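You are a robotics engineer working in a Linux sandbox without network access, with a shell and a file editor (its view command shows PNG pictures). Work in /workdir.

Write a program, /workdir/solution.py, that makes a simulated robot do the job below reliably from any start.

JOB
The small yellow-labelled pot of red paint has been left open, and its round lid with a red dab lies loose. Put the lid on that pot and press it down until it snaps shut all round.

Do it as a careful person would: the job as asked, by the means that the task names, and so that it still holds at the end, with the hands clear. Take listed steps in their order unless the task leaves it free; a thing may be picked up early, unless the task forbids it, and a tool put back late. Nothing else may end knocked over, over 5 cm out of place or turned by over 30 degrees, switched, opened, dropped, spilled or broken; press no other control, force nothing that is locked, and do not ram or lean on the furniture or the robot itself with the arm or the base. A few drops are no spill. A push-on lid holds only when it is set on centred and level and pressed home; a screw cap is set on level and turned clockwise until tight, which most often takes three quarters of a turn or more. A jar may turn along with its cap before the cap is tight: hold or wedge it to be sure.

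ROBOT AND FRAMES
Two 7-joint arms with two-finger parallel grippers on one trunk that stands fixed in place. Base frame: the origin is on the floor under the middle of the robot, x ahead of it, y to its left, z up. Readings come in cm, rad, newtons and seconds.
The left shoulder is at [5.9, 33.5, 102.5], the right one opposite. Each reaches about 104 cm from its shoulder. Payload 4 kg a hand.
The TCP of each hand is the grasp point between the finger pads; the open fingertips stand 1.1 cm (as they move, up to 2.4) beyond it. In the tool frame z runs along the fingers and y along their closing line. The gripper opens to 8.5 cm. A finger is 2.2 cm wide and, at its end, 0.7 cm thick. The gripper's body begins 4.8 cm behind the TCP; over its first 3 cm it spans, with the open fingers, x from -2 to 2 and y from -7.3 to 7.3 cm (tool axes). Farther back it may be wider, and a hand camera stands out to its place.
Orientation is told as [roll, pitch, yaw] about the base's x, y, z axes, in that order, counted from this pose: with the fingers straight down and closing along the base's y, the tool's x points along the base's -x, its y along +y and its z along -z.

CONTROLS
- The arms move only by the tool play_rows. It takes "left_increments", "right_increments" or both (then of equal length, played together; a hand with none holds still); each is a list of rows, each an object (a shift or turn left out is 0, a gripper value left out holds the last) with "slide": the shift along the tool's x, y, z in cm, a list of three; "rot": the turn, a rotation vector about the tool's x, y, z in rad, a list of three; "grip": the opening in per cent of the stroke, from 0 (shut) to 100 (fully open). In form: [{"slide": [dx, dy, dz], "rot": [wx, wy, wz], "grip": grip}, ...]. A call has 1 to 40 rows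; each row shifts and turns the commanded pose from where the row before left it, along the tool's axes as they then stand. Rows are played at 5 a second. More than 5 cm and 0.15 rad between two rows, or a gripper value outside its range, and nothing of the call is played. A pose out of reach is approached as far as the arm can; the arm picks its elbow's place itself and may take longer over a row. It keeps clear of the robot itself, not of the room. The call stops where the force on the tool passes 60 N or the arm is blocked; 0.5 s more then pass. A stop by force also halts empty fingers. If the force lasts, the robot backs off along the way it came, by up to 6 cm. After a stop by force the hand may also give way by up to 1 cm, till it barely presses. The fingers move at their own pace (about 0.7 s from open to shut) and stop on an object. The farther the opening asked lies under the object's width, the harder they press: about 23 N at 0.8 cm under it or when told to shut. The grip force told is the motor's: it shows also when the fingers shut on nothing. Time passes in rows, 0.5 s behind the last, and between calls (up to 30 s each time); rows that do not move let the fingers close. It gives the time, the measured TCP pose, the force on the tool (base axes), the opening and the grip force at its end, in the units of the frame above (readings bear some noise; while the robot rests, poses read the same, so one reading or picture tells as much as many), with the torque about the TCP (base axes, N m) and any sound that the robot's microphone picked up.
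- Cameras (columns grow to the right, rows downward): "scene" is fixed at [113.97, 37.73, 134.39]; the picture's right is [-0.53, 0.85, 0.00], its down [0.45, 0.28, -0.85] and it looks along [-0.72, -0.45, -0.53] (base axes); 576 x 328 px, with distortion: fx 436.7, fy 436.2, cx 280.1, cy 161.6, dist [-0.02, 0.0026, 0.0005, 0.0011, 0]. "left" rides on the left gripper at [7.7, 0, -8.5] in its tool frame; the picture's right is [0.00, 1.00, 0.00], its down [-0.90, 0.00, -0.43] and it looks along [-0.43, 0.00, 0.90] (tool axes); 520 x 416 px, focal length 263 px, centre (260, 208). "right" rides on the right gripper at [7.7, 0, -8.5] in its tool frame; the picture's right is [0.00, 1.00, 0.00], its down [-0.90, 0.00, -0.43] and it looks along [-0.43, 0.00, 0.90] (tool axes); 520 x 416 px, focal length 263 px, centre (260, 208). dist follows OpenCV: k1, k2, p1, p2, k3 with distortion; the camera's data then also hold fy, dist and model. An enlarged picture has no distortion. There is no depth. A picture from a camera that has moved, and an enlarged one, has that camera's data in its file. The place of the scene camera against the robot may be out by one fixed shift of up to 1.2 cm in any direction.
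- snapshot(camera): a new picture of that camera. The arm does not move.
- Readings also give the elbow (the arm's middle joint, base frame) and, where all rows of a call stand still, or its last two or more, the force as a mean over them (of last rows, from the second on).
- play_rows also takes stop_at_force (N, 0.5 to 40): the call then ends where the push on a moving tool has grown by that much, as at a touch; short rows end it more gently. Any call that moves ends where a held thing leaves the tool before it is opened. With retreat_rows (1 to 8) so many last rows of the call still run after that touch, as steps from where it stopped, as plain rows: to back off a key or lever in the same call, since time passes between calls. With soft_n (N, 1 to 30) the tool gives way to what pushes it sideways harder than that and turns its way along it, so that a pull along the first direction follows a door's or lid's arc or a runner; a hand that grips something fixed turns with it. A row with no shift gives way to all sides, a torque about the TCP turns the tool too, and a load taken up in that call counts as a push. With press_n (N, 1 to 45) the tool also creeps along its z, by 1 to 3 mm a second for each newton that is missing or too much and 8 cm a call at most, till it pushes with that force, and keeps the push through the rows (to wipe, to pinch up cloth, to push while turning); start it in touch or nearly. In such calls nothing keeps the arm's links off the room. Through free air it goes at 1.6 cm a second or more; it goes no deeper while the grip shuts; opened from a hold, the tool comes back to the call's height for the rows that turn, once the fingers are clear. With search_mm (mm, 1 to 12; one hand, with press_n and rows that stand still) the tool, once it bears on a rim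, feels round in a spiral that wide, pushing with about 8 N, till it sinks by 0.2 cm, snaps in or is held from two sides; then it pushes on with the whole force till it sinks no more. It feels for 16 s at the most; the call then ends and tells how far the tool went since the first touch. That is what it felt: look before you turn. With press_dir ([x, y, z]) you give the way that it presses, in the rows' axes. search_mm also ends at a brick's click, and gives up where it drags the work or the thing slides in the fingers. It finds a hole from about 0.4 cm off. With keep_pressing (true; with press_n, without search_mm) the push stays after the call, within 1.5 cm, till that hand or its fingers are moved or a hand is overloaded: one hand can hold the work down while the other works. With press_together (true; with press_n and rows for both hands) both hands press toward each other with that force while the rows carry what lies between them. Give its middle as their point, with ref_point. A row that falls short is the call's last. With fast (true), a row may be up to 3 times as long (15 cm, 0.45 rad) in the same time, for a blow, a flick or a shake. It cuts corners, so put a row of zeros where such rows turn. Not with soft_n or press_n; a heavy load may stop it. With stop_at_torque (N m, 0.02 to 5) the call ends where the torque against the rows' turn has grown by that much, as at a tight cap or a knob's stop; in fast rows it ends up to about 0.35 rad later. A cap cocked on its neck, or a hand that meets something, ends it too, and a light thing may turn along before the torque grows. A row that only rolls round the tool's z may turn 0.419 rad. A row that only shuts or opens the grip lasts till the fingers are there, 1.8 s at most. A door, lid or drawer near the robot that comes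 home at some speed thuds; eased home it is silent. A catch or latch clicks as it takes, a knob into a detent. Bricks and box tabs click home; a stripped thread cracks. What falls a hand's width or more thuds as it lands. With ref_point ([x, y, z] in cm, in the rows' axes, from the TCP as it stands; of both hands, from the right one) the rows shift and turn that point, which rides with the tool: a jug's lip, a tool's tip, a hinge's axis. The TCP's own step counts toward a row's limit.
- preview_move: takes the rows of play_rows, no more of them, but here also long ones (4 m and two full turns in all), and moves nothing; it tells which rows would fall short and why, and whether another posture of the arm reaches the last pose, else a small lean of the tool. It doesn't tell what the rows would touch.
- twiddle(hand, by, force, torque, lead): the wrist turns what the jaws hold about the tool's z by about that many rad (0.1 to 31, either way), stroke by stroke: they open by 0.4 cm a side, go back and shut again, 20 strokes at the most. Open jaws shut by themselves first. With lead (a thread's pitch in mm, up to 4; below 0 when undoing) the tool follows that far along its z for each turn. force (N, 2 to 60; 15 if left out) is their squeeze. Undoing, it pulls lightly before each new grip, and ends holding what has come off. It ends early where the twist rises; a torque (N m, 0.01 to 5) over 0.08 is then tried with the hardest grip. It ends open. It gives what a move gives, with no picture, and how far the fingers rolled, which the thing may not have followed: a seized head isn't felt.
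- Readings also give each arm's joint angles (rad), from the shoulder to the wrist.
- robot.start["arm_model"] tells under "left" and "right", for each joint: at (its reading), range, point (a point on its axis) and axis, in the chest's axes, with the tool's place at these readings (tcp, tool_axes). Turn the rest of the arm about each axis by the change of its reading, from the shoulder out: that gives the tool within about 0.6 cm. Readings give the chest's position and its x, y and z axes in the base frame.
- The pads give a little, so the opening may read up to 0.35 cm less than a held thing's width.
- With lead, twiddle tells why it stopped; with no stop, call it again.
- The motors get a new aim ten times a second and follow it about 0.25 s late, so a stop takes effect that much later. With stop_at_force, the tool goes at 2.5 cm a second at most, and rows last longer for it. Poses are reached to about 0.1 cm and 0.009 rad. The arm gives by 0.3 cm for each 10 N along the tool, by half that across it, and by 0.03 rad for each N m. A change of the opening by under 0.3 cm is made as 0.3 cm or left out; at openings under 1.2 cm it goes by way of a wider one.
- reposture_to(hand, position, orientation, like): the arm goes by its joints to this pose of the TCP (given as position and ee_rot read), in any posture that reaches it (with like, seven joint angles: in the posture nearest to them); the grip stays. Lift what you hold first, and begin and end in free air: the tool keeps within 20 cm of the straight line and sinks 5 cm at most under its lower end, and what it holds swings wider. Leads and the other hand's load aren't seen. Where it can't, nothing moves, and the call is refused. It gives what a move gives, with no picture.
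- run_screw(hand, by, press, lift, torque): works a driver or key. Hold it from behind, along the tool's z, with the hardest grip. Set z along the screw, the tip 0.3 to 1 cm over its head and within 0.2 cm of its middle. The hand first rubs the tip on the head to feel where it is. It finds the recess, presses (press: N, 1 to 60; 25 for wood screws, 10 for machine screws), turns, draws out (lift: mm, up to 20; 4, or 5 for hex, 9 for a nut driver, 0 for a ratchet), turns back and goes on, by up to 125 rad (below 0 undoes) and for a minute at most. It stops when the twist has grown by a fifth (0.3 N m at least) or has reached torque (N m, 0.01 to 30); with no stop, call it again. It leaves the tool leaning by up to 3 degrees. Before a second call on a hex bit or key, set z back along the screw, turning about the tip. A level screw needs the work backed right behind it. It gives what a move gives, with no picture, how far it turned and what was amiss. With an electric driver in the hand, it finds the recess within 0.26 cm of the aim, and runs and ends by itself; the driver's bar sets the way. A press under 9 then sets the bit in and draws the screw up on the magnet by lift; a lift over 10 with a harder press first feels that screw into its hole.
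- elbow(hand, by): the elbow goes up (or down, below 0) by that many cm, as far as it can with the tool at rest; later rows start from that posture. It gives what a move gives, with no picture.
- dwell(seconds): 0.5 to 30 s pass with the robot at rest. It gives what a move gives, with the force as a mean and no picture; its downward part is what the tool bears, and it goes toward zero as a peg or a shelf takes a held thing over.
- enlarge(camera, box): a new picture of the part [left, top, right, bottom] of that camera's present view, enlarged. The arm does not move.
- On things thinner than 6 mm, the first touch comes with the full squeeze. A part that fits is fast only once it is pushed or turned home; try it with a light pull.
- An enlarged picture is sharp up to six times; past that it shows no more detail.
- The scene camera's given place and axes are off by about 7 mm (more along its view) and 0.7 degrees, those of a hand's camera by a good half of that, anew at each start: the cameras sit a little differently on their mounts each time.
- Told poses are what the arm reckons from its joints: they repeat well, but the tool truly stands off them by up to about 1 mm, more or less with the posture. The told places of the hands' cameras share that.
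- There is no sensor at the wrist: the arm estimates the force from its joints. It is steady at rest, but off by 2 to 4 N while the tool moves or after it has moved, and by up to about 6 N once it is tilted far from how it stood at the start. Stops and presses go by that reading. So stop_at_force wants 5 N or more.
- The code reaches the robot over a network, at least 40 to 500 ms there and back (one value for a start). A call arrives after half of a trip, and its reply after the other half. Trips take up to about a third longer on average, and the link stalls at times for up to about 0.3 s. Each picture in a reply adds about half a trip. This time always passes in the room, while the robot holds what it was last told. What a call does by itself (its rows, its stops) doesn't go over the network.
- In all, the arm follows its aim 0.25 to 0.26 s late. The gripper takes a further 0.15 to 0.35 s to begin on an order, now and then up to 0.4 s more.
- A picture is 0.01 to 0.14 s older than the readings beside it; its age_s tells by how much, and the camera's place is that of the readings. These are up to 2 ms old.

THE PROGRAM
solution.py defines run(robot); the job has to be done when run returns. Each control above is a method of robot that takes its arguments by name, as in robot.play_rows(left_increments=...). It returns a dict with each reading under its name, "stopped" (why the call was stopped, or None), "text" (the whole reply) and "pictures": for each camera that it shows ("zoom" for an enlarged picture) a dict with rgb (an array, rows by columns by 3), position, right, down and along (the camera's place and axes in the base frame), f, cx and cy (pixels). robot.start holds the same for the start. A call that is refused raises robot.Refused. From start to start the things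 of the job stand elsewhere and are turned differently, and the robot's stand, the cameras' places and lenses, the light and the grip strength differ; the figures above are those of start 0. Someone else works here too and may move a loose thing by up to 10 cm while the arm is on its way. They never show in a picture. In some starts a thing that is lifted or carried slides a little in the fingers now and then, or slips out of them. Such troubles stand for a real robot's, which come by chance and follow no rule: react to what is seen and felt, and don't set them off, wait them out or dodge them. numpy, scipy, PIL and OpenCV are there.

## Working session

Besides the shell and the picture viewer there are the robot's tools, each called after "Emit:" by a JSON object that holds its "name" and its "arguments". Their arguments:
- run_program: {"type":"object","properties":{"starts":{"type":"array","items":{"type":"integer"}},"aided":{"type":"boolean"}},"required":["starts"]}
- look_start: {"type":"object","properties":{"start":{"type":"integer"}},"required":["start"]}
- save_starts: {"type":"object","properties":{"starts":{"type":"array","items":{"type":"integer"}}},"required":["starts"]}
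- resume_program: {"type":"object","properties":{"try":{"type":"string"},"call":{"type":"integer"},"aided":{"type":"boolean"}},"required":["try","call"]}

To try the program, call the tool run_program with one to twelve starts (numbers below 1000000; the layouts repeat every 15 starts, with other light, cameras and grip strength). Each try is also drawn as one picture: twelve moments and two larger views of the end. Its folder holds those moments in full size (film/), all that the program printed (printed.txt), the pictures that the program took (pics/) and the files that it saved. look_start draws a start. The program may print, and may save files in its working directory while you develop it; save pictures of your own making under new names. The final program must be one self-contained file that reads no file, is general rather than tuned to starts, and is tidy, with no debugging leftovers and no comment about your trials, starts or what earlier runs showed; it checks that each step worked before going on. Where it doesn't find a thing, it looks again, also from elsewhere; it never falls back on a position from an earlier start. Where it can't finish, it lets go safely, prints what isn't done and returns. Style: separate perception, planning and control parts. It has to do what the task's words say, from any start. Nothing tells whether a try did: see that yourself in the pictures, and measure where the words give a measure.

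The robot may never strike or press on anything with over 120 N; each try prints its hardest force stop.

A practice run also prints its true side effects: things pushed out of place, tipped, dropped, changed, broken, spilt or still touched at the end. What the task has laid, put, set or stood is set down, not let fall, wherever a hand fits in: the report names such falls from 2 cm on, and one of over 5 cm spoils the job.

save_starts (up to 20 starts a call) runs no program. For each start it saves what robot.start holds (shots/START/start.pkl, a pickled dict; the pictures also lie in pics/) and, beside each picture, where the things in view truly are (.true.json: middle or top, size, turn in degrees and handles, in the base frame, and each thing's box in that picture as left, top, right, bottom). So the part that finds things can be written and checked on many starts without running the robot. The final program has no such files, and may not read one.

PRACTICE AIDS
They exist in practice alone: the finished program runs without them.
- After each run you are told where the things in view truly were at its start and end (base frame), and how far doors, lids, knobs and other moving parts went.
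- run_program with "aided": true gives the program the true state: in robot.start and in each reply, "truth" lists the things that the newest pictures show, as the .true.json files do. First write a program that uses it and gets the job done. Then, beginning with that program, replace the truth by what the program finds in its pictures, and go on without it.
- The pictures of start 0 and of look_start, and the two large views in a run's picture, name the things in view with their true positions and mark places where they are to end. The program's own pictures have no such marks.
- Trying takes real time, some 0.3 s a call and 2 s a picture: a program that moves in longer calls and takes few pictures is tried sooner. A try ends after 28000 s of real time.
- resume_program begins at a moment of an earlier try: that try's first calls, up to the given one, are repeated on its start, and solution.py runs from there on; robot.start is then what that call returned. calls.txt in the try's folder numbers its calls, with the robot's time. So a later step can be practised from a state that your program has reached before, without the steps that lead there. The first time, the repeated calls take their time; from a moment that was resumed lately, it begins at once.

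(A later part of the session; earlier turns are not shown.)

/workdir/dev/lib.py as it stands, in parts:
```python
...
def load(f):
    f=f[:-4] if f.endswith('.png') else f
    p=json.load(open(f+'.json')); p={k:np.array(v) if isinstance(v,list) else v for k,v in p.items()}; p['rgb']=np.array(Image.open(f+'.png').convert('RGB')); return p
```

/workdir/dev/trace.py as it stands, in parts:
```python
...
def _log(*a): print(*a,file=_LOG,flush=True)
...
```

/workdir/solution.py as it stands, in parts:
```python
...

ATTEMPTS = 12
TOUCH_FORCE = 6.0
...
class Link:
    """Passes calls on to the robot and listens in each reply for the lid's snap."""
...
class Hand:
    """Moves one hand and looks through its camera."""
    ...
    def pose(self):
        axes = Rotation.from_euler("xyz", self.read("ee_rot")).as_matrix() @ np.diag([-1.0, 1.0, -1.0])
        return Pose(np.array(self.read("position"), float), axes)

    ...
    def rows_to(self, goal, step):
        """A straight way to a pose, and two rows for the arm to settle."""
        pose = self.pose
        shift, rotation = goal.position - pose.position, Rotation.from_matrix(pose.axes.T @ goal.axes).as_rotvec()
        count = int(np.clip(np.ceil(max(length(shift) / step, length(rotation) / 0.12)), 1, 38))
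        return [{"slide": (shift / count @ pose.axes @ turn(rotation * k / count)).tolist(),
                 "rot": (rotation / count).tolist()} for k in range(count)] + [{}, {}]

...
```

```bash
cd /workdir; cat src/a_head.py src/c_plan.py
```

```text
"""Put the loose lid on the open pot of red paint and press it until it snaps shut.

Lengths are in cm, angles in rad and forces in N, in the robot's base frame unless said otherwise.
"""
from dataclasses import dataclass, replace

import cv2
import numpy as np
from scipy.ndimage import gaussian_filter1d, maximum_filter
from scipy.optimize import least_squares
from scipy.spatial.transform import Rotation

UP = np.array([0.0, 0.0, 1.0])

# The lid and the pot. A ring is a circular edge: its radius and its height over the top face.
LID_RADIUS, LID_HEIGHT = 3.5, 0.8
POT_RADIUS, POT_HEIGHT = 3.6, 5.8
LID_RINGS = ((3.54, -0.16), (3.39, 0.0), (2.985, 0.0), (2.79, -0.3))
UNDERSIDE_RINGS = ((3.54, -0.6), (3.15, 0.0))  # of the lid when it lies upside down
POT_RINGS = ((3.77, -0.15), (3.445, -0.08))
WORK_HEIGHT = 79.0  # both are searched for within 9 cm of this height

# The hand.
OPEN_GAP = 8.5
PAD_HALF_WIDTH = 1.1
CAMERA = np.array([7.7, 0.0, -8.5])  # in the tool's frame
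TIP_OPEN, TIP_ON_LID, TIP_SHUT = 1.1, 1.62, 2.4  # how far the fingertips stand beyond the TCP


class Setback(Exception):
    """A step did not work; it is worth looking again and starting over."""


class Impasse(Exception):
    """The job cannot be finished."""


def length(vector):
    return float(np.linalg.norm(vector))


def unit(vector):
    return np.asarray(vector, float) / length(vector)


def flat(vector):
    """The horizontal part of a vector."""
    return np.asarray(vector, float) * [1.0, 1.0, 0.0]


def turn(rotation_vector):
    return Rotation.from_rotvec(rotation_vector).as_matrix()


def turn_from_up(normal):
    """The smallest rotation that takes the vertical to this direction."""
    axis = np.cross(UP, normal)
    size = length(axis)
    return np.eye(3) if size < 1e-9 else turn(axis / size * np.arctan2(size, normal[2]))


@dataclass
class Pose:
    """Where a tool is: its TCP, and its x, y and z axes as columns."""
    position: np.ndarray
    axes: np.ndarray

    def shifted(self, shift):
        return Pose(self.position + shift, self.axes)

    def to_tool(self, disc):
        return Disc((disc.centre - self.position) @ self.axes, disc.normal @ self.axes)

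    def to_base(self, disc):
        return Disc(self.position + self.axes @ disc.centre, self.axes @ disc.normal)


@dataclass
class Disc:
    """The top face of the lid or of the pot's rim, and how much of its edges a picture bore out."""
    centre: np.ndarray
    normal: np.ndarray
    support: float = 0.0
    upturned: bool = False

    @property
    def tilt(self):
        return float(np.arccos(np.clip(self.normal[2], -1.0, 1.0)))

    @property
    def foot(self):
        """The middle of the underside, if this is the lid."""
        return self.centre - LID_HEIGHT * self.normal

    @property
    def lowest(self):
        """The height of the lowest point, if this is the lid."""
        return self.foot[2] - LID_RADIUS * np.sin(self.tilt)

    def tipped(self, x, y):
        """A normal that slopes off this one by so much along the disc's own x and y."""
        return turn_from_up(self.normal) @ unit([x, y, 1.0])

    def points(self, x, y, height=0.0):
        local = np.stack(np.broadcast_arrays(x, y, height), axis=-1)
        return self.centre + local @ turn_from_up(self.normal).T

    def polar(self, radii, angles, height=0.0):
        """Points on circles round the middle, as angles by radii by 3."""
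        return self.points(np.outer(np.cos(angles), radii), np.outer(np.sin(angles), radii), height)


def level_disc(centre):
    return Disc(np.asarray(centre, float), UP)



# ---------------------------------------------------------------------------------------------
# Planning
# ---------------------------------------------------------------------------------------------

LEANS = np.arange(0.36, 1.11, 0.02)  # of the fingers from the vertical; leaning adds reach
SWINGS = (0.0, 0.25, -0.25, 0.5, -0.5, 0.8, -0.8, 1.1, -1.1, 1.5, -1.5)  # off the arm's own heading
SURVEY_PLACES = ((78.0, 0.0), (78.0, 25.0), (78.0, -25.0), (62.0, 0.0), (95.0, 0.0))  # cover the reach
CARRY_GAP = 1.8  # between the carried lid and the rim
HAND_ROOM = 13.0  # from the pot's middle to a place where the lid is laid down
TIPPING_LEAN = 0.8  # as flat as the hand can lie near the table with its camera underneath
PINCH_HEIGHT = 0.08  # of the fingertips' lower edge over the lid's foot

# The hand as boxes in the tool's frame: x from and to, half the width along y, z from and to.
HAND_BOXES = ((-1.1, 1.1, 5.2, -2.0, TIP_ON_LID), (-2.0, 2.0, 6.5, -4.8, -2.0), (-2.0, 2.0, 7.3, -7.8, -4.8),
              (-4.5, 4.5, 7.3, -20.0, -7.8), (4.5, 10.0, 4.5, -11.0, -7.0))
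HAND_POINTS = np.concatenate([np.mgrid[x0:x1:5j, -y:y:11j, z0:z1:7j].reshape(3, -1).T
                              for x0, x1, y, z0, z1 in HAND_BOXES])


def ahead(heading):
    return np.array([np.cos(heading), np.sin(heading), 0.0])


def hand_axes(heading, lean):
    """Fingers that point down, lean toward a heading and close level, with the camera uppermost."""
    return turn(heading * UP) @ turn([0.0, -lean, 0.0]) @ np.diag([1.0, -1.0, -1.0])


def edge_at(point, axes, tip):
    """The pose that has the lower edge of the fingertips at a point."""
    return Pose(point - axes @ [-PAD_HALF_WIDTH, 0.0, tip], axes)


class Arm:
    """What one arm can reach."""

    def __init__(self, start, side):
        model = start["arm_model"][side]
        shoulder, elbow, wrist = np.array(model["point"])[[1, 3, 5]]
        self.shoulder = start["chest position"] + shoulder @ np.array(start["chest axes"])
        self.span = length(elbow - shoulder) + length(wrist - elbow)
        self.hand_length = length(model["tcp"] - wrist)
        self.roll_sense = np.sign(np.array(model["axis"][6]) @ np.array(model["tool_axes"])[:, 2])

    def heading(self, point):
        return float(np.arctan2(*(point - self.shoulder)[1::-1]))

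    def reaches(self, pose, spare=2.5):
        return length(pose.position - self.hand_length * pose.axes[:, 2] - self.shoulder) < self.span - spare

    def pointing_at(self, point, tip, least_lean=0.0):
        """The most upright pose in reach with the fingertips at a point, else the most leaning one."""
        leans = np.maximum(LEANS, least_lean)
        poses = [edge_at(point, hand_axes(self.heading(point), lean), tip) for lean in leans]
        return next((pose for pose in poses if self.reaches(pose)), poses[-1])

    def press_direction(self, point):
        """The way the arm gives under a load; an aim moved this way pushes straight down."""
        line = unit(point - self.shoulder)
        return unit(line[2] * line - UP)

    def parking_pose(self, axes):
        """Out of the other arm's way, with a hand that has these axes turned to point straight down."""
        place = self.shoulder + [36.0, 4.5 * np.sign(self.shoulder[1]), 3.5]
        return Pose(place, turn_from_up(-axes[:, 2]).T @ axes)


def survey_pose(arm, place):
    """High and short of a place, for a wide picture of it."""
    point = np.array([*place[:2], WORK_HEIGHT + 21.0])
    return arm.pointing_at(point - 19.0 * ahead(arm.heading(point)), TIP_OPEN, least_lean=0.55)


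def side_view_pose(arm, pot):
    """Low and short of the pot, for a picture of what lies or leans before it."""
    return arm.pointing_at(pot.centre + 3.0 * UP - 17.0 * ahead(arm.heading(pot.centre)), TIP_OPEN, least_lean=0.95)


def viewing_pose(arm, lid, pot):
    """Over the lid, clear of the pot, for a close picture."""
    height = max(lid.centre[2] + 5.0, pot.centre[2] + 2.5)
    return arm.pointing_at(flat(lid.centre) + height * UP - 2.0 * ahead(arm.heading(lid.centre)), TIP_OPEN)


def carry_height(pot):
    """A height of the TCP at which the fingers and a held lid pass over the pot."""
    return pot.centre[2] + CARRY_GAP + 1.9


def at_height(pose, height):
    return pose.shifted((height - pose.position[2]) * UP)


def clears(pose, pot):
    """Whether the open hand can come straight down to this pose beside the pot."""
    points = pose.position + HAND_POINTS @ pose.axes.T - pot.centre
    return not ((points[:, 2] < -0.3) & (np.hypot(points[:, 0], points[:, 1]) < POT_RADIUS + 1.0)).any()


def likeness(grasp, other):
    """From 1 for the same grasp to 0 for one that lies elsewhere or closes across it."""
    return (grasp.axes[:, 1] @ other.axes[:, 1]) ** 4 if length(grasp.position - other.position) < 2.5 else 0.0


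def plan_grasp(arm, lid, pot, failed):
    """How this arm best pinches the lid to set it on the pot, shunning grasps that have failed.

    Returns how awkward that is (infinite where it cannot be done) and the pose.
    """
    least, best = np.inf, None
    leans = LEANS[-1:] if lid.upturned else LEANS  # the flatter the hand, the farther it can turn the lid
    for swing in SWINGS:
        heading = arm.heading(lid.centre) + swing
        for lean in leans[leans + 0.4 * abs(swing) < least]:
            # The corner of each pad that overlaps the lid's side comes to lie on its widest line.
            edge = lid.points(*(-0.3 / np.tan(2 * lean) * ahead(heading)[:2]), PINCH_HEIGHT - LID_HEIGHT)
            grasp = edge_at(edge, turn_from_up(lid.normal) @ hand_axes(heading, lean), TIP_ON_LID)
            hover = edge_at(pot.centre + CARRY_GAP * UP, hand_axes(arm.heading(pot.centre), lean), TIP_ON_LID)
            if all(map(arm.reaches, (grasp, at_height(grasp, carry_height(pot)), hover))) and clears(grasp, pot):
                effort = lean + 0.4 * abs(swing) + 1.5 * sum(likeness(grasp, other) for other in failed)
                if effort < least:
                    least, best = effort, grasp
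                break
    return least, best


def plan_leaning_grasp(arm, lid, pot):
    """As plan_grasp, for a lid that leans steeply: from before its face, across its level diameter."""
    heading = float(np.arctan2(-lid.normal[1], -lid.normal[0]))
    for lean in (0.8, 0.95, 1.1):
        axes = hand_axes(heading, lean)
        grasp = Pose((lid.centre + lid.foot) / 2 - 0.7 * axes[:, 2], axes)
        if arm.reaches(grasp) and arm.reaches(at_height(grasp, carry_height(pot) + 2.0)):
            return 0.2 * abs(heading - arm.heading(lid.centre)), grasp
    return np.inf, None


def clear_of(pot, place):
    """The nearest place to this one with room for the hand and the lid beside the pot."""
    away = flat(place - pot.centre)
    return place + max(0.0, HAND_ROOM - length(away)) * unit(away)


def levelling_lean(held):
    """The lean at which a held lid (in the tool's frame) lies level."""
    return float(np.arctan2(held.normal[0], -held.normal[2]))


def over_pot(arm, held, pot):
    """The pose that carries the held lid level and centred over the pot."""
    axes = hand_axes(arm.heading(pot.centre), levelling_lean(held))
    axes = turn_from_up(axes @ held.normal).T @ axes
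    return Pose(pot.centre + CARRY_GAP * UP - axes @ held.foot, axes)


def short_of_pot(arm, held, pot):
    """The carrying pose nearest to the pot from which the camera sees its rim past the lid."""
    pose, forward = over_pot(arm, held, pot), ahead(arm.heading(pot.centre))
    eye = pose.position + pose.axes @ CAMERA
    sight = pose.to_base(held).centre + LID_RADIUS * forward - eye
    hidden = eye + sight * (pot.centre[2] - eye[2]) / sight[2]
    return pose.shifted(-((hidden - pot.centre) @ forward + POT_RADIUS + 0.7) * forward)


def set_down_pose(arm, held, pot):
    """As deep in the pot's mouth as the lid goes before it or the fingers would touch."""
    pose = over_pot(arm, held, pot)
    edge = pose.position + pose.axes @ [-PAD_HALF_WIDTH, 0.0, TIP_ON_LID]
    return pose.shifted(-min(CARRY_GAP + 0.25, edge[2] - pot.centre[2] - 0.05) * UP)


def off_centre(lid, pot):
    """The shift that would centre the lid on the pot."""
    return flat(pot.centre - lid.centre + 0.5 * LID_HEIGHT * lid.normal)


def rests_on(lid, pot):
    return length(off_centre(lid, pot)) < POT_RADIUS + 0.5 and lid.centre[2] > pot.centre[2] - 1.0


def within_drag_range(lid, pot):
    """Whether the lid lies on the pot so near its middle that it need not be picked up again."""
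    return rests_on(lid, pot) and length(off_centre(lid, pot)) < 1.3


def drag_point(lid, pot):
    """Where a finger can drag the lid to the middle: its centre, or the side that rides on the rim."""
    shift = off_centre(lid, pot)
    if length(shift) < 0.3 and lid.tilt < 0.05:
        return lid.centre
    return lid.points(*(-unit(shift)[:2] * min(3.0, 3.45 - length(shift))))
```

View /workdir/runs/031_start107707/film.png

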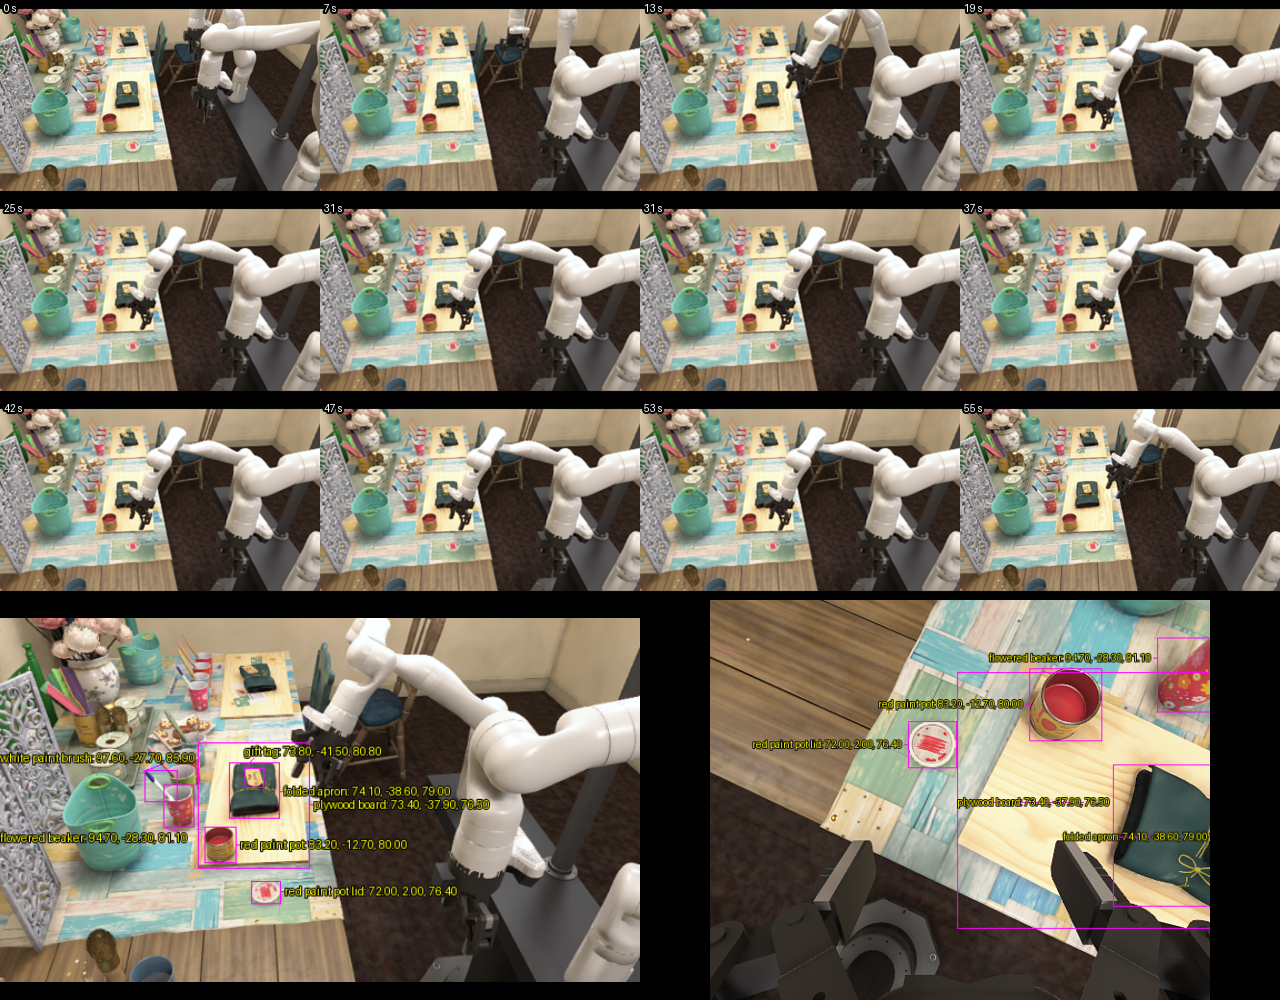

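```bash
cd /workdir; ls runs/031_start107707/pics | head -40; cat dev/trace.py; cat dev/build.sh; cat dev/lib.py
```

```text
000_left.json
000_left.png
000_right.json
000_right.png
000_scene.json
000_scene.png
008_right.json
008_right.png
009_zoom.json
009_zoom.png
010_right.json
010_right.png
011_zoom.json
011_zoom.png
015_right.json
015_right.png
016_zoom.json
016_zoom.png
019_right.json
019_right.png
020_zoom.json
020_zoom.png
024_right.json
024_right.png
025_zoom.json
025_zoom.png
028_right.json
028_right.png
029_zoom.json
029_zoom.png
033_right.json
033_right.png
034_zoom.json
034_zoom.png
037_right.json
037_right.png
038_zoom.json
038_zoom.png
042_right.json
042_right.png


# ---- development trace ----
import pickle as _pk, sys as _sys, time as _time
_LOG=open('trace.txt','w'); _T={}; _REC=[]
np.set_printoptions(precision=2,suppress=True,floatmode='fixed',linewidth=200)
def _log(*a): print(*a,file=_LOG,flush=True)
_call=Link.call; _N=[0]
def _traced(self,control,**kw):
    r=_call(self,control,**kw); _N[0]+=1
    for t in r.get('truth',[]) or []:
        if t['name'].startswith('red paint pot'): _T['lid' if t['name'].endswith('lid') else 'pot']=t
    f=_sys._getframe(1); names=[]
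    while f and f.f_code.co_name!='run': names.append(f.f_code.co_name); f=f.f_back
    names=[n for n in names if n not in('play','picture','attempt','finish','travel','_w')]
    o='%d %s'%(_N[0],'<'.join(names[:4]))
    if control=='play_rows':
        s='left' if 'left_increments' in kw else 'right'
        o+=' %s p%s rot%s F%s gap %.2f/%.0f'%(s[0],r[s+'_position'],r[s+'_ee_rot'],r[s+'_force'],r[s+'_finger_gap'],r[s+'_finger_force'])
        if r['stopped']: o+=' STOP '+r['stopped'][25:62]
    o+=' '.join(' '+l.upper() for l in r['text'].split('\n') if l.startswith('heard'))
    if _T: o+=' | '+' '.join('%s %s/%s'%(k,v['centre'],v['tilt']) for k,v in _T.items())
    _log(o); return r
Link.call=_traced
def _wrap(name):
    fn=globals()[name]
    def _w(*a,**k):
        t0=_time.process_time(); r=fn(*a,**k); o='      %s %.1fs '%(name,_time.process_time()-t0)
        if isinstance(r,Disc):
            o+='%s tilt %.1f s%.2f'%(r.centre,np.degrees(r.tilt),r.support)
            k='lid' if 'lid' in name else 'pot'
            if k in _T: o+=' err %s'%((r.centre-0.4*r.normal if k=='lid' else r.centre-2.9*UP)-_T[k]['centre'])
        else: o+=str(r)
        _log(o); return r
    globals()[name]=_w
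for _n in('spot_lid','spot_leaning_lid','spot_upturned_lid','measure_upturned_lid','spot_pot','measure_lid','measure_pot','measure_rim_under','paint_shows_beside','calibrate_mount'): _wrap(_n)
#!/bin/bash
# build.sh [extra dev files...]
cd /workdir && cat src/a_head.py src/b_perc.py src/c_plan.py src/d_ctrl.py "$@" > solution.py && python3 -m py_compile solution.py && wc -l solution.py
import pickle,glob,time,sys,json
from PIL import Image
exec(''.join(open('/workdir/src/'+f).read() for f in('a_head.py','b_perc.py','c_plan.py','d_ctrl.py')))
np.set_printoptions(precision=2,suppress=True,floatmode='fixed',sign=' ',linewidth=200)
def load(f):
    f=f[:-4] if f.endswith('.png') else f
    p=json.load(open(f+'.json')); p={k:np.array(v) if isinstance(v,list) else v for k,v in p.items()}; p['rgb']=np.array(Image.open(f+'.png').convert('RGB')); return p
```

```bash
cd /workdir; cat > dev/joints.py <<'EOF'


_call2=Link.call
def _traced2(self,control,**kw):
    r=_call2(self,control,**kw)
    if control in('play_rows','reposture_to','elbow'):
        s=kw.get('hand') or ('left' if 'left_increments' in kw else 'right')
        _log('        q',np.array(r[s+'_joint angles']),'elbow',np.array(r[s+'_elbow']),' '.join(l for l in r['text'].split('\n') if 'short' in l or 'reach' in l or 'limit' in l))
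    return r
Link.call=_traced2
_move=Hand.move
def _mv(self,goal,step=3.0):
    try: return _move(self,goal,step)
    except Setback as e:
        _log('SHORT goal',goal.position,'at',self.pose.position); _log(self.readings['text'])
        try:
            _log(self.link.robot.preview_move(**{self.side+'_increments':self.rows_to(goal,step)})['text'])
        except Exception as x: _log('preview',x)
        raise
Hand.move=_mv
EOF
dev/build.sh dev/trace.py dev/joints.py; sed -i 's/^ATTEMPTS = 12/ATTEMPTS = 2/' solution.py
```

```text
1119 solution.py
```

Emit:
{"name": "run_program", "arguments": {"starts": [107707], "aided": true}}

```text
start 107707: the program ran to its end; ended at 25 s after 18 calls; force stops 0; side effects: none; picture: runs/032_start107707/film.png
truly, at the start (base frame, cm): red paint pot middle [83.2, -12.7, 80.0], turned -69.0 degrees; red paint pot lid middle [72.0, 2.0, 76.4], turned -90.0 degrees
truly, at the end (base frame, cm): red paint pot middle [83.2, -12.7, 80.0], turned -69.0 degrees; red paint pot lid middle [72.0, 2.0, 76.4], turned -90.0 degrees; folded apron middle [74.1, -38.6, 79.0], turned -90.0 degrees; plywood board middle [73.4, -37.9, 76.5], turned -93.0 degrees; gift tag middle [73.8, -41.5, 80.8], turned -82.0 degrees; flowered beaker middle [94.7, -28.3, 81.1], turned -65.0 degrees; white paint brush middle [97.6, -27.7, 85.9], turned -78.0 degrees
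Starting over: the right hand fell short of its goal.
Starting over: the right hand fell short of its goal.
Not done: the lid is not shut on the pot, because 2 attempts failed.
```

```bash
cd /workdir; cut -c1-400 runs/032_start107707/trace.txt | head -80; python3 - <<'EOF'
import pickle,glob
s=pickle.load(open(sorted(glob.glob('shots/*/start.pkl'))[0],'rb'))
print(s['arm_model']['right']['range'])
EOF
```

```text
1 _traced2<move<_mv<begin_with l p[42.01, 38.07, 106.0] rot[0.0, 0.0, 0.0] F[-0.4, -0.6, 0.9] gap 8.51/0 | pot [83.2, -12.7, 80.0]/0
        q [-0.91  0.25 -0.96  1.64  0.21  1.36  3.06] elbow [ 11.39  41.32 143.40] 
2 _traced2<move<_mv<roll_half_round r p[39.35, -23.93, 111.01] rot[-0.004, -0.002, -1.571] F[-0.4, 0.3, 0.6] gap 8.51/0 | pot [83.2, -12.7, 80.0]/0
        q [ 2.24 -0.17  1.83  1.60  0.16  1.50  1.15] elbow [ 11.00 -37.20 144.11] 
3 _traced2<move<_mv<roll_half_round r p[39.36, -23.93, 111.0] rot[-0.002, -0.002, 3.138] F[0.3, 0.1, 0.2] gap 8.51/0 | pot [83.2, -12.7, 80.0]/0
        q [ 2.44 -0.10  2.13  1.60  0.08  1.49 -0.31] elbow [  9.80 -34.21 144.40] 
4 _traced2<move<_mv<go r p[61.03, -7.67, 101.51] rot[0.001, 0.551, -2.707] F[1.7, -1.5, 0.5] gap 8.51/0 | pot [83.2, -12.7, 80.0]/0 lid [72.0, 2.0, 76.4]/0
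        q [ 2.94 -0.51  2.25  1.65  0.71  0.68 -0.53] elbow [ 26.00 -35.48 139.40] 
5 _traced2<grip<let_go r p[61.04, -7.7, 101.53] rot[0.001, 0.551, -2.707] F[1.7, -1.6, 0.4] gap 8.51/0 | pot [83.2, -12.7, 80.0]/0 lid [72.0, 2.0, 76.4]/0
        q [ 2.94 -0.51  2.25  1.65  0.71  0.68 -0.53] elbow [ 26.00 -35.48 139.40] 
6 _traced2<view<find<find_pot | pot [83.2, -12.7, 80.0]/0 lid [72.0, 2.0, 76.4]/0
      spot_pot 0.6s [ 83.69 -12.80  82.36] tilt 0.0 s0.86 err [ 0.49 -0.10 -0.54]
7 _traced2<enlarged<close_up<find | pot [83.2, -12.7, 80.0]/0 lid [72.0, 2.0, 76.4]/0
      measure_pot 0.2s [ 83.44 -12.72  82.72] tilt 0.0 s0.91 err [ 0.24 -0.02 -0.18]
8 _traced2<view<find<find_lid | pot [83.2, -12.7, 80.0]/0 lid [72.0, 2.0, 76.4]/0
      spot_lid 0.6s [72.25  2.09 76.58] tilt 0.0 s0.90 err [ 0.25  0.09 -0.22]
9 _traced2<enlarged<close_up<find | pot [83.2, -12.7, 80.0]/0 lid [72.0, 2.0, 76.4]/0
      measure_lid 0.3s [72.18  2.02 76.82] tilt 0.4 s1.00 err [0.18 0.03 0.02]
10 _traced2<move<_mv<go r p[68.86, -0.69, 89.93] rot[0.003, 0.401, -2.668] F[1.2, -0.6, 0.2] gap 8.51/0 | pot [83.2, -12.7, 80.0]/0 lid [72.0, 2.0, 76.4]/0
        q [ 3.06 -1.26  1.61  1.24  1.53  1.33 -0.72] elbow [ 45.90 -34.99 115.81] right hand out of reach, approached as far as the arm can: row 6 (row 6: joint 1 at its end (1 is at the shoulder); short by 1.6 cm and 0.017 rad)
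SHORT goal [70.98  1.39 86.64] at [68.86 -0.69 89.93]
clock: 18.7
left_position: [42.02, 38.05, 106.01]
left_ee_rot: [0.0, 0.0, 0.0]
left_force: [0.0, -1.0, 0.9]
left_torque: [0.18, 0.04, -0.02]
left_finger_gap: 8.51
left_finger_force: 0.0
left_joint angles: [-0.909, 0.248, -0.962, 1.642, 0.208, 1.36, 3.06]
left_elbow: [11.39, 41.19, 143.39]
right_position: [68.86, -0.69, 89.93]
right_ee_rot: [0.003, 0.401, -2.668]
right_force: [1.2, -0.6, 0.2]
right_torque: [-0.08, 0.14, 0.0]
right_finger_gap: 8.51
right_finger_force: 0.1
right_joint angles: [3.061, -1.265, 1.606, 1.243, 1.532, 1.33, -0.717]
right_elbow: [45.9, -34.99, 115.81]
right hand out of reach, approached as far as the arm can: row 6 (row 6: joint 1 at its end (1 is at the shoulder); short by 1.6 cm and 0.017 rad)
right joints allow a turn about the tool's z of: [2.269, -3.665]
chest position: [0.01, -0.01, 102.48]
chest axes: [[1.0, 0.0, 0.0], [0.0, 1.0, 0.0], [0.0, 0.0, 1.0]]
right hand would fall short: row 1, 2 (row 1: joint 1 at its end (1 is at the shoulder); short by 2.1 cm and 0.017 rad; another posture of the arm reaches the last pose)
11 _traced2<grip<let_go r p[68.84, -0.66, 89.97] rot[0.004, 0.403, -2.669] F[1.1, -0.7, 0.0] gap 8.51/0 | pot [83.2, -12.7, 80.0]/0 lid [72.0, 2.0, 76.4]/0
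        q [ 3.06 -1.26  1.61  1.24  1.53  1.33 -0.72] elbow [ 45.90 -34.99 115.81] 
12 _traced2<view<find<find_lid | pot [83.2, -12.7, 80.0]/0 lid [72.0, 2.0, 76.4]/0
      spot_lid 0.6s [72.16  1.99 76.42] tilt 0.0 s0.89 err [ 0.16 -0.01 -0.38]
13 _traced2<enlarged<close_up<find | pot [83.2, -12.7, 80.0]/0 lid [72.0, 2.0, 76.4]/0
      measure_lid 0.2s [72.17  1.96 76.65] tilt 0.4 s0.99 err [ 0.17 -0.03 -0.15]
14 _traced2<move<_mv<go r p[68.92, -0.74, 89.89] rot[0.002, 0.402, -2.669] F[1.6, -1.2, -0.1] gap 8.51/0 | pot [83.2, -12.7, 80.0]/0 lid [72.0, 2.0, 76.4]/0
        q [ 3.06 -1.28  1.59  1.24  1.55  1.34 -0.72] elbow [ 46.09 -35.10 115.21] right hand out of reach, approached as far as the arm can: row 1 (row 1: joint 1 at its end (1 is at the shoulder); short by 2.1 cm and 0.017 rad)
SHORT goal [70.97  1.33 86.64] at [68.92 -0.74 89.89]
clock: 21.8
left_position: [42.02, 38.05, 106.0]
left_ee_rot: [0.0, 0.0, 0.0]
left_force: [0.1, -1.0, 0.8]
left_torque: [0.18, 0.04, -0.02]
left_finger_gap: 8.51
left_finger_force: 0.1
left_joint angles: [-0.909, 0.248, -0.962, 1.642, 0.208, 1.36, 3.06]
left_elbow: [11.39, 41.19, 143.39]
right_position: [68.92, -0.74, 89.89]
right_ee_rot: [0.002, 0.402, -2.669]
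right_force: [1.6, -1.2, -0.1]
right_torque: [0.03, 0.13, 0.01]
right_finger_gap: 8.51
right_finger_force: 0.1
right_joint angles: [3.06, -1.278, 1.587, 1.241, 1.55, 1.344, -0.716]
right_elbow: [46.09, -35.1, 115.21]
right hand out of reach, approached as far as the arm can: row 1 (row 1: joint 1 at its end (1 is at the shoulder); short by 2.1 cm and 0.017 rad)
right joints allow a turn about the tool's z of: [2.269, -3.665]
chest position: [0.01, -0.01, 102.48]
chest axes: [[1.0, 0.0, 0.0], [0.0, 1.0, 0.0], [0.0, 0.0, 1.0]]
right hand would fall short: row 1, 2 (row 1: joint 1 at its end (1 is at the shoulder); short by 2.1 cm and 0.017 rad; another posture of the arm reaches the last pose)
15 _traced2<grip<let_go<withdraw r p[68.92, -0.74, 89.92] rot[0.003, 0.403, -2.669] F[1.7, -1.2, -0.2] gap 8.51/0 | pot [83.2, -12.7, 80.0]/0 lid [72.0, 2.0, 76.4]/0
        q [ 3.06 -1.28  1.59  1.24  1.55  1.34 -0.72] elbow [ 46.09 -35.11 115.29] 
16 _traced2<move<_mv<go r p[61.04, -7.71, 101.44] rot[-0.002, 0.553, -2.718] F[1.4, -0.8, -0.4] gap 8.51/0 | pot [83.2, -12.7, 80.0]/0 lid [72.0, 2.0, 76.4]/0
        q [ 2.78 -1.07  1.38  1.66  1.50  1.37 -0.97] elbow [ 40.51 -45.10 123.31] 
[[-3.05433, 3.05433], [-2.19911, 2.19911], [-3.05433, 3.05433], [0.03491, 2.53073], [-3.05433, 3.05433], [-2.04204, 2.04204], [-3.05433, 3.05433]]
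```

```bash
cd /workdir; python3 - <<'EOF'
import pickle,glob,numpy as np
np.set_printoptions(precision=2,suppress=True,floatmode='fixed',sign=' ',linewidth=200)
for f in sorted(glob.glob('shots/*/start.pkl'),key=lambda f:int(f.split('/')[1])):
    s=pickle.load(open(f,'rb'))
    print(f.split('/')[1].rjust(6),'R',np.array(s['right_joint angles']),np.round(s['right_position']).astype(int),'%.1f'%s['right_ee_rot'][2],'L',np.array(s['left_joint angles']),np.round(s['left_position']).astype(int),'%.1f'%s['left_ee_rot'][2])
print(s['arm_model']['right'])
EOF
```

```text
     0 R [-0.34  0.51 -0.94  1.45  0.41  1.39  2.52] [ 50 -22 103] 0.0 L [-0.11  0.34 -0.45  1.42  0.14  1.42  2.81] [  49   24  107] 0.0
     1 R [ 0.45  0.52  0.95  1.38 -0.42  1.45 -2.66] [ 53 -38 104] 0.0 L [-0.01  0.32 -0.64  1.48  0.19  1.41  2.50] [  44   15  106] 0.0
     2 R [-0.46  0.53 -1.05  1.53  0.46  1.35  2.51] [ 49 -24 102] 0.0 L [ 0.22  0.34 -0.41  1.39  0.14  1.44  2.51] [  44   12  107] 0.0
     3 R [-0.50  0.29 -1.12  1.49  0.27  1.52  2.52] [ 41 -21 111] 0.0 L [-0.01  0.37 -0.70  1.48  0.24  1.38  2.44] [  44   13  105] 0.0
     4 R [-0.46  0.56 -1.13  1.47  0.51  1.43  2.46] [ 49 -23 104] -0.0 L [-0.19  0.53 -0.84  1.37  0.39  1.41  2.50] [  51   19  103] -0.0
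     5 R [-0.48  0.52 -1.10  1.48  0.47  1.42  2.51] [ 49 -24 104] -0.0 L [-0.07  0.34 -0.73  1.50  0.23  1.38  2.47] [  44   15  106] 0.0
     6 R [-0.40  0.33 -1.05  1.56  0.29  1.42  2.47] [ 42 -19 107] 0.0 L [-0.17  0.54 -0.81  1.39  0.39  1.38  2.50] [  51   18  102] 0.0
     7 R [-0.69  0.32 -1.33  1.55  0.31  1.51  2.50] [ 40 -23 110] 0.0 L [ 0.10  0.29 -0.49  1.38  0.14  1.50  2.55] [  44   14  110] 0.0
     8 R [-0.72  0.70 -1.28  1.46  0.67  1.47  2.58] [ 52 -34 101] 0.0 L [ 0.21  0.32 -0.39  1.39  0.12  1.46  2.54] [  44   13  108] -0.0
     9 R [-0.25  0.28 -0.85  1.47  0.21  1.49  2.55] [ 42 -18 110] 0.0 L [-0.19  0.57 -0.85  1.42  0.43  1.35  2.46] [  51   18  101] 0.0
    10 R [-0.04  0.34 -0.69  1.51  0.22  1.37  2.48] [ 44 -15 105] -0.0 L [-0.19  0.55 -0.87  1.34  0.41  1.44  2.48] [  51   18  104] 0.0
    11 R [-0.66  0.33 -1.31  1.54  0.32  1.51  2.48] [ 40 -22 110] 0.0 L [ 0.21  0.37 -0.46  1.39  0.16  1.42  2.47] [  45   11  106] 0.0
    12 R [-0.29  0.28 -0.87  1.55  0.21  1.41  2.55] [ 42 -19 107] 0.0 L [ 0.14  0.26 -0.39  1.40  0.10  1.50  2.62] [  43   16  110] -0.0
    13 R [ 0.09  0.32 -0.55  1.37  0.17  1.50  2.52] [ 44 -14 109] 0.0 L [-0.28  0.54 -0.92  1.43  0.43  1.38  2.49] [  50   20  102] 0.0
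    14 R [-0.68  0.68 -1.22  1.42  0.64  1.47  2.62] [ 53 -34 102] 0.0 L [-0.09  0.54 -0.72  1.38  0.36  1.35  2.51] [  52   17  101] 0.0
{'at': [-0.67544, 0.6819, -1.21423, 1.41529, 0.63617, 1.47184, 2.62183], 'range': [[-3.05433, 3.05433], [-2.19911, 2.19911], [-3.05433, 3.05433], [0.03491, 2.53073], [-3.05433, 3.05433], [-2.04204, 2.04204], [-3.05433, 3.05433]], 'point': [[6.0, -33.0, -12.84], [5.66, -33.42, 0.0], [15.61, -42.21, 16.33], [25.74, -50.03, 33.04], [43.52, -39.27, 31.4], [52.67, -34.03, 30.37], [52.69, -34.01, 13.63]], 'axis': [[0.0, 0.0, 1.0], [0.6253, 0.7804, 0.0], [-0.4918, 0.3941, -0.7764], [-0.3496, 0.7273, 0.5906], [-0.864, -0.494, 0.097], [-0.4965, 0.8681, -0.0009], [-0.002, -0.0001, 1.0]], 'slides': [False, False, False, False, False, False, False], 'tcp': [52.72, -34.01, -0.58], 'tool_axes': [[-1.0, 0.0003, -0.002], [0.0003, 1.0, 0.0001], [0.002, 0.0001, -1.0]]}
```

Emit:
{"name": "save_starts", "arguments": {"starts": [107707,41101,74404,200000,200001,200002,200003,200004,200005,200006,200007,200008,200009,200010,200011,200012,200013,200014,200015,200016]}}

```text
shots/107707: start.pkl, pics/000_scene.true.json, pics/000_right.true.json, pics/000_left.true.json
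shots/41101: start.pkl, pics/000_scene.true.json, pics/000_right.true.json, pics/000_left.true.json
shots/74404: start.pkl, pics/000_scene.true.json, pics/000_right.true.json, pics/000_left.true.json
shots/200000: start.pkl, pics/000_scene.true.json, pics/000_right.true.json, pics/000_left.true.json
shots/200001: start.pkl, pics/000_scene.true.json, pics/000_right.true.json, pics/000_left.true.json
shots/200002: start.pkl, pics/000_scene.true.json, pics/000_right.true.json, pics/000_left.true.json
shots/200003: start.pkl, pics/000_scene.true.json, pics/000_right.true.json, pics/000_left.true.json
shots/200004: start.pkl, pics/000_scene.true.json, pics/000_right.true.json, pics/000_left.true.json
shots/200005: start.pkl, pics/000_scene.true.json, pics/000_right.true.json, pics/000_left.true.json
shots/200006: start.pkl, pics/000_scene.true.json, pics/000_right.true.json, pics/000_left.true.json
shots/200007: start.pkl, pics/000_scene.true.json, pics/000_right.true.json, pics/000_left.true.json
shots/200008: start.pkl, pics/000_scene.true.json, pics/000_right.true.json, pics/000_left.true.json
shots/200009: start.pkl, pics/000_scene.true.json, pics/000_right.true.json, pics/000_left.true.json
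shots/200010: start.pkl, pics/000_scene.true.json, pics/000_right.true.json, pics/000_left.true.json
shots/200011: start.pkl, pics/000_scene.true.json, pics/000_right.true.json, pics/000_left.true.json
shots/200012: start.pkl, pics/000_scene.true.json, pics/000_right.true.json, pics/000_left.true.json
shots/200013: start.pkl, pics/000_scene.true.json, pics/000_right.true.json, pics/000_left.true.json
shots/200014: start.pkl, pics/000_scene.true.json, pics/000_right.true.json, pics/000_left.true.json
shots/200015: start.pkl, pics/000_scene.true.json, pics/000_right.true.json, pics/000_left.true.json
shots/200016: start.pkl, pics/000_scene.true.json, pics/000_right.true.json, pics/000_left.true.json
```

Emit:
{"name": "save_starts", "arguments": {"starts": [200017,200018,200019,200020,200021,200022,200023,200024,200025,200026,200027,200028,200029,200030,200031,200032,200033,200034,200035,200036]}}

```text
shots/200017: start.pkl, pics/000_scene.true.json, pics/000_right.true.json, pics/000_left.true.json
shots/200018: start.pkl, pics/000_scene.true.json, pics/000_right.true.json, pics/000_left.true.json
shots/200019: start.pkl, pics/000_scene.true.json, pics/000_right.true.json, pics/000_left.true.json
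shots/200020: start.pkl, pics/000_scene.true.json, pics/000_right.true.json, pics/000_left.true.json
shots/200021: start.pkl, pics/000_scene.true.json, pics/000_right.true.json, pics/000_left.true.json
shots/200022: start.pkl, pics/000_scene.true.json, pics/000_right.true.json, pics/000_left.true.json
shots/200023: start.pkl, pics/000_scene.true.json, pics/000_right.true.json, pics/000_left.true.json
shots/200024: start.pkl, pics/000_scene.true.json, pics/000_right.true.json, pics/000_left.true.json
shots/200025: start.pkl, pics/000_scene.true.json, pics/000_right.true.json, pics/000_left.true.json
shots/200026: start.pkl, pics/000_scene.true.json, pics/000_right.true.json, pics/000_left.true.json
shots/200027: start.pkl, pics/000_scene.true.json, pics/000_right.true.json, pics/000_left.true.json
shots/200028: start.pkl, pics/000_scene.true.json, pics/000_right.true.json, pics/000_left.true.json
shots/200029: start.pkl, pics/000_scene.true.json, pics/000_right.true.json, pics/000_left.true.json
shots/200030: start.pkl, pics/000_scene.true.json, pics/000_right.true.json, pics/000_left.true.json
shots/200031: start.pkl, pics/000_scene.true.json, pics/000_right.true.json, pics/000_left.true.json
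shots/200032: start.pkl, pics/000_scene.true.json, pics/000_right.true.json, pics/000_left.true.json
shots/200033: start.pkl, pics/000_scene.true.json, pics/000_right.true.json, pics/000_left.true.json
shots/200034: start.pkl, pics/000_scene.true.json, pics/000_right.true.json, pics/000_left.true.json
shots/200035: start.pkl, pics/000_scene.true.json, pics/000_right.true.json, pics/000_left.true.json
shots/200036: start.pkl, pics/000_scene.true.json, pics/000_right.true.json, pics/000_left.true.json
```

```bash
cd /workdir; python3 - <<'EOF'
import pickle,glob,numpy as np
np.set_printoptions(precision=2,suppress=True,floatmode='fixed',sign=' ',linewidth=200)
for f in sorted(glob.glob('shots/*/start.pkl'),key=lambda f:int(f.split('/')[1])):
    n=int(f.split('/')[1])
    if n<15: continue
    s=pickle.load(open(f,'rb'))
    print(str(n).rjust(6),str(n%15).rjust(2),'R',np.array(s['right_joint angles']),np.round(s['right_position']).astype(int),'L',np.array(s['left_joint angles']),np.round(s['left_position']).astype(int))
EOF
```

```text
 41101  1 R [-0.64  0.44 -1.46  1.48  0.44  1.60  2.35] [ 41 -21 111] L [-0.10  0.53 -0.72  1.37  0.35  1.37  2.52] [  51   18  102]
 74404  4 R [-0.58  0.44 -1.08  1.52  0.39  1.41  2.62] [ 47 -28 105] L [-0.24  0.52 -0.87  1.40  0.40  1.41  2.52] [  51   20  103]
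107707  7 R [ 2.23 -0.49  1.39  1.60  0.48  1.63  2.30] [ 39 -24 111] L [ 0.04  0.33 -0.59  1.49  0.19  1.37  2.50] [  44   14  105]
200000  5 R [-0.56  0.36 -1.27  1.51  0.35  1.52  2.44] [ 41 -21 110] L [ 0.15  0.28 -0.42  1.37  0.11  1.51  2.58] [  44   14  110]
200001  6 R [-0.61  0.60 -1.36  1.45  0.59  1.55  2.42] [ 48 -26 106] L [-0.05  0.38 -0.76  1.47  0.26  1.40  2.42] [  44   14  105]
200002  7 R [-0.71  0.58 -1.41  1.50  0.58  1.54  2.45] [ 47 -28 107] L [ 0.26  0.38 -0.44  1.27  0.16  1.52  2.47] [  45   10  109]
200003  8 R [ 2.20 -0.46  1.41  1.60  0.45  1.61  2.35] [ 39 -24 111] L [-0.03  0.33 -0.72  1.32  0.22  1.56  2.48] [  44   14  111]
200004  9 R [-0.28  0.26 -0.84  1.51  0.20  1.46  2.57] [ 42 -19 109] L [ 0.18  0.41 -0.55  1.41  0.21  1.39  2.42] [  45   10  105]
200005 10 R [-0.16  0.56 -0.82  1.40  0.41  1.35  2.47] [ 51 -18 101] L [-0.05  0.47 -0.57  1.38  0.25  1.36  2.62] [  51   19  103]
200006 11 R [-0.62  0.57 -1.26  1.55  0.55  1.43  2.46] [ 47 -26 103] L [ 0.16  0.33 -0.45  1.46  0.14  1.39  2.53] [  44   13  106]
200007 12 R [-0.57  0.59 -1.22  1.57  0.56  1.38  2.43] [ 48 -26 101] L [-0.05  0.53 -0.68  1.29  0.33  1.44  2.53] [  52   16  104]
200008 13 R [-0.31  0.53 -0.95  1.41  0.43  1.42  2.50] [ 50 -21 104] L [ 0.07  0.19 -0.36  1.49  0.07  1.47  2.71] [  42   19  110]
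200009 14 R [-0.67  0.56 -1.12  1.53  0.51  1.37  2.65] [ 49 -32 102] L [ 0.25  0.38 -0.44  1.33  0.16  1.47  2.47] [  45   10  108]
200010  0 R [-0.47  0.45 -0.98  1.51  0.38  1.38  2.61] [ 48 -26 104] L [ 0.07  0.21 -0.39  1.48  0.08  1.48  2.68] [  42   18  110]
200011  1 R [-0.74  0.66 -1.48  1.58  0.66  1.50  2.37] [ 46 -29 103] L [-0.09  0.38 -0.79  1.50  0.27  1.37  2.42] [  44   14  105]
200012  2 R [-0.52  0.39 -1.24  1.56  0.37  1.45  2.40] [ 42 -20 107] L [-0.09  0.54 -0.71  1.37  0.35  1.36  2.52] [  52   17  102]
200013  3 R [-0.56  0.57 -1.22  1.52  0.54  1.43  2.45] [ 48 -25 103] L [-0.01  0.22 -0.51  1.44  0.11  1.50  2.65] [  42   18  111]
200014  4 R [-0.45  0.55 -1.09  1.51  0.49  1.38  2.47] [ 49 -24 102] L [ 0.06  0.35 -0.64  1.32  0.21  1.54  2.47] [  44   13  110]
200015  5 R [-0.61  0.35 -1.29  1.50  0.33  1.54  2.46] [ 41 -21 111] L [-0.27  0.43 -1.05  1.52  0.38  1.41  2.34] [  43   16  105]
200016  6 R [-0.17  0.31 -0.79  1.54  0.23  1.38  2.50] [ 43 -17 106] L [ 0.09  0.22 -0.40  1.42  0.08  1.52  2.66] [  42   18  111]
200017  7 R [-0.49  0.52 -1.11  1.46  0.46  1.45  2.51] [ 49 -24 105] L [-0.14  0.45 -0.62  1.44  0.26  1.34  2.65] [  50   21  103]
200018  8 R [-0.28  0.26 -0.84  1.52  0.20  1.45  2.57] [ 42 -19 109] L [ 0.28  0.38 -0.40  1.36  0.14  1.43  2.47] [  45   10  106]
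200019  9 R [-0.61  0.57 -1.25  1.56  0.55  1.41  2.45] [ 47 -26 102] L [-0.01  0.23 -0.52  1.44  0.12  1.50  2.63] [  42   18  110]
200020 10 R [-0.27  0.26 -0.83  1.52  0.20  1.45  2.57] [ 42 -19 109] L [-0.64  0.47 -1.48  1.53  0.46  1.57  2.31] [  41   21  110]
200021 11 R [-0.66  0.45 -1.48  1.50  0.45  1.59  2.33] [ 41 -22 111] L [ 0.06  0.36 -0.62  1.46  0.21  1.39  2.46] [  44   13  105]
200022 12 R [-0.82  0.63 -1.53  1.57  0.63  1.55  2.43] [ 45 -30 106] L [ 0.25  0.36 -0.42  1.31  0.15  1.50  2.49] [  45   10  109]
200023 13 R [ 0.00  0.29 -0.61  1.38  0.16  1.52  2.54] [ 43 -15 110] L [-0.32  0.38 -0.70  1.53  0.25  1.32  2.74] [  48   26  103]
200024 14 R [-0.40  0.56 -1.10  1.43  0.50  1.45  2.45] [ 50 -22 104] L [ 0.24  0.37 -0.46  1.27  0.16  1.54  2.47] [  45   10  110]
200025  0 R [-0.30  0.51 -0.92  1.39  0.40  1.44  2.52] [ 50 -21 105] L [-0.01  0.23 -0.52  1.45  0.11  1.49  2.63] [  42   18  110]
200026  1 R [-0.79  0.55 -1.45  1.49  0.55  1.58  2.50] [ 45 -30 108] L [-0.20  0.55 -0.83  1.43  0.40  1.35  2.49] [  51   19  101]
200027  2 R [-0.75  0.64 -1.48  1.57  0.64  1.52  2.39] [ 46 -29 104] L [ 0.01  0.41 -0.74  1.44  0.27  1.40  2.39] [  44   12  105]
200028  3 R [-0.41  0.32 -1.07  1.50  0.28  1.48  2.48] [ 42 -19 109] L [-0.01  0.26 -0.56  1.48  0.14  1.44  2.59] [  43   17  108]
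200029  4 R [-0.33  0.34 -1.01  1.50  0.29  1.46  2.45] [ 42 -18 108] L [-0.39  0.59 -1.16  1.36  0.54  1.53  2.41] [  50   21  106]
200030  5 R [-0.37  0.58 -1.08  1.42  0.51  1.44  2.43] [ 50 -21 103] L [ 0.07  0.56 -0.58  1.28  0.30  1.38  2.51] [  53   13  101]
200031  6 R [-0.64  0.35 -1.30  1.57  0.33  1.48  2.47] [ 40 -22 109] L [-0.13  0.48 -0.66  1.44  0.29  1.32  2.60] [  51   20  102]
200032  7 R [-0.69  0.60 -1.44  1.45  0.59  1.60  2.43] [ 47 -28 108] L [ 0.01  0.24 -0.52  1.39  0.12  1.54  2.62] [  43   17  112]
200033  8 R [-0.77  0.67 -1.50  1.60  0.67  1.50  2.37] [ 46 -29 103] L [ 0.21  0.35 -0.45  1.38  0.15  1.45  2.50] [  45   11  107]
200034  9 R [-0.62  0.34 -1.30  1.48  0.33  1.57  2.47] [ 41 -22 111] L [ 0.29  0.37 -0.39  1.23  0.14  1.56  2.48] [  45    9  111]
200035 10 R [-0.52  0.39 -1.25  1.56  0.37  1.46  2.40] [ 41 -20 107] L [-0.07  0.38 -0.45  1.44  0.16  1.36  2.76] [  49   22  104]
200036 11 R [-0.52  0.39 -1.24  1.56  0.37  1.46  2.40] [ 41 -20 107] L [ 0.24  0.36 -0.44  1.27  0.15  1.54  2.48] [  45   10  110]
```

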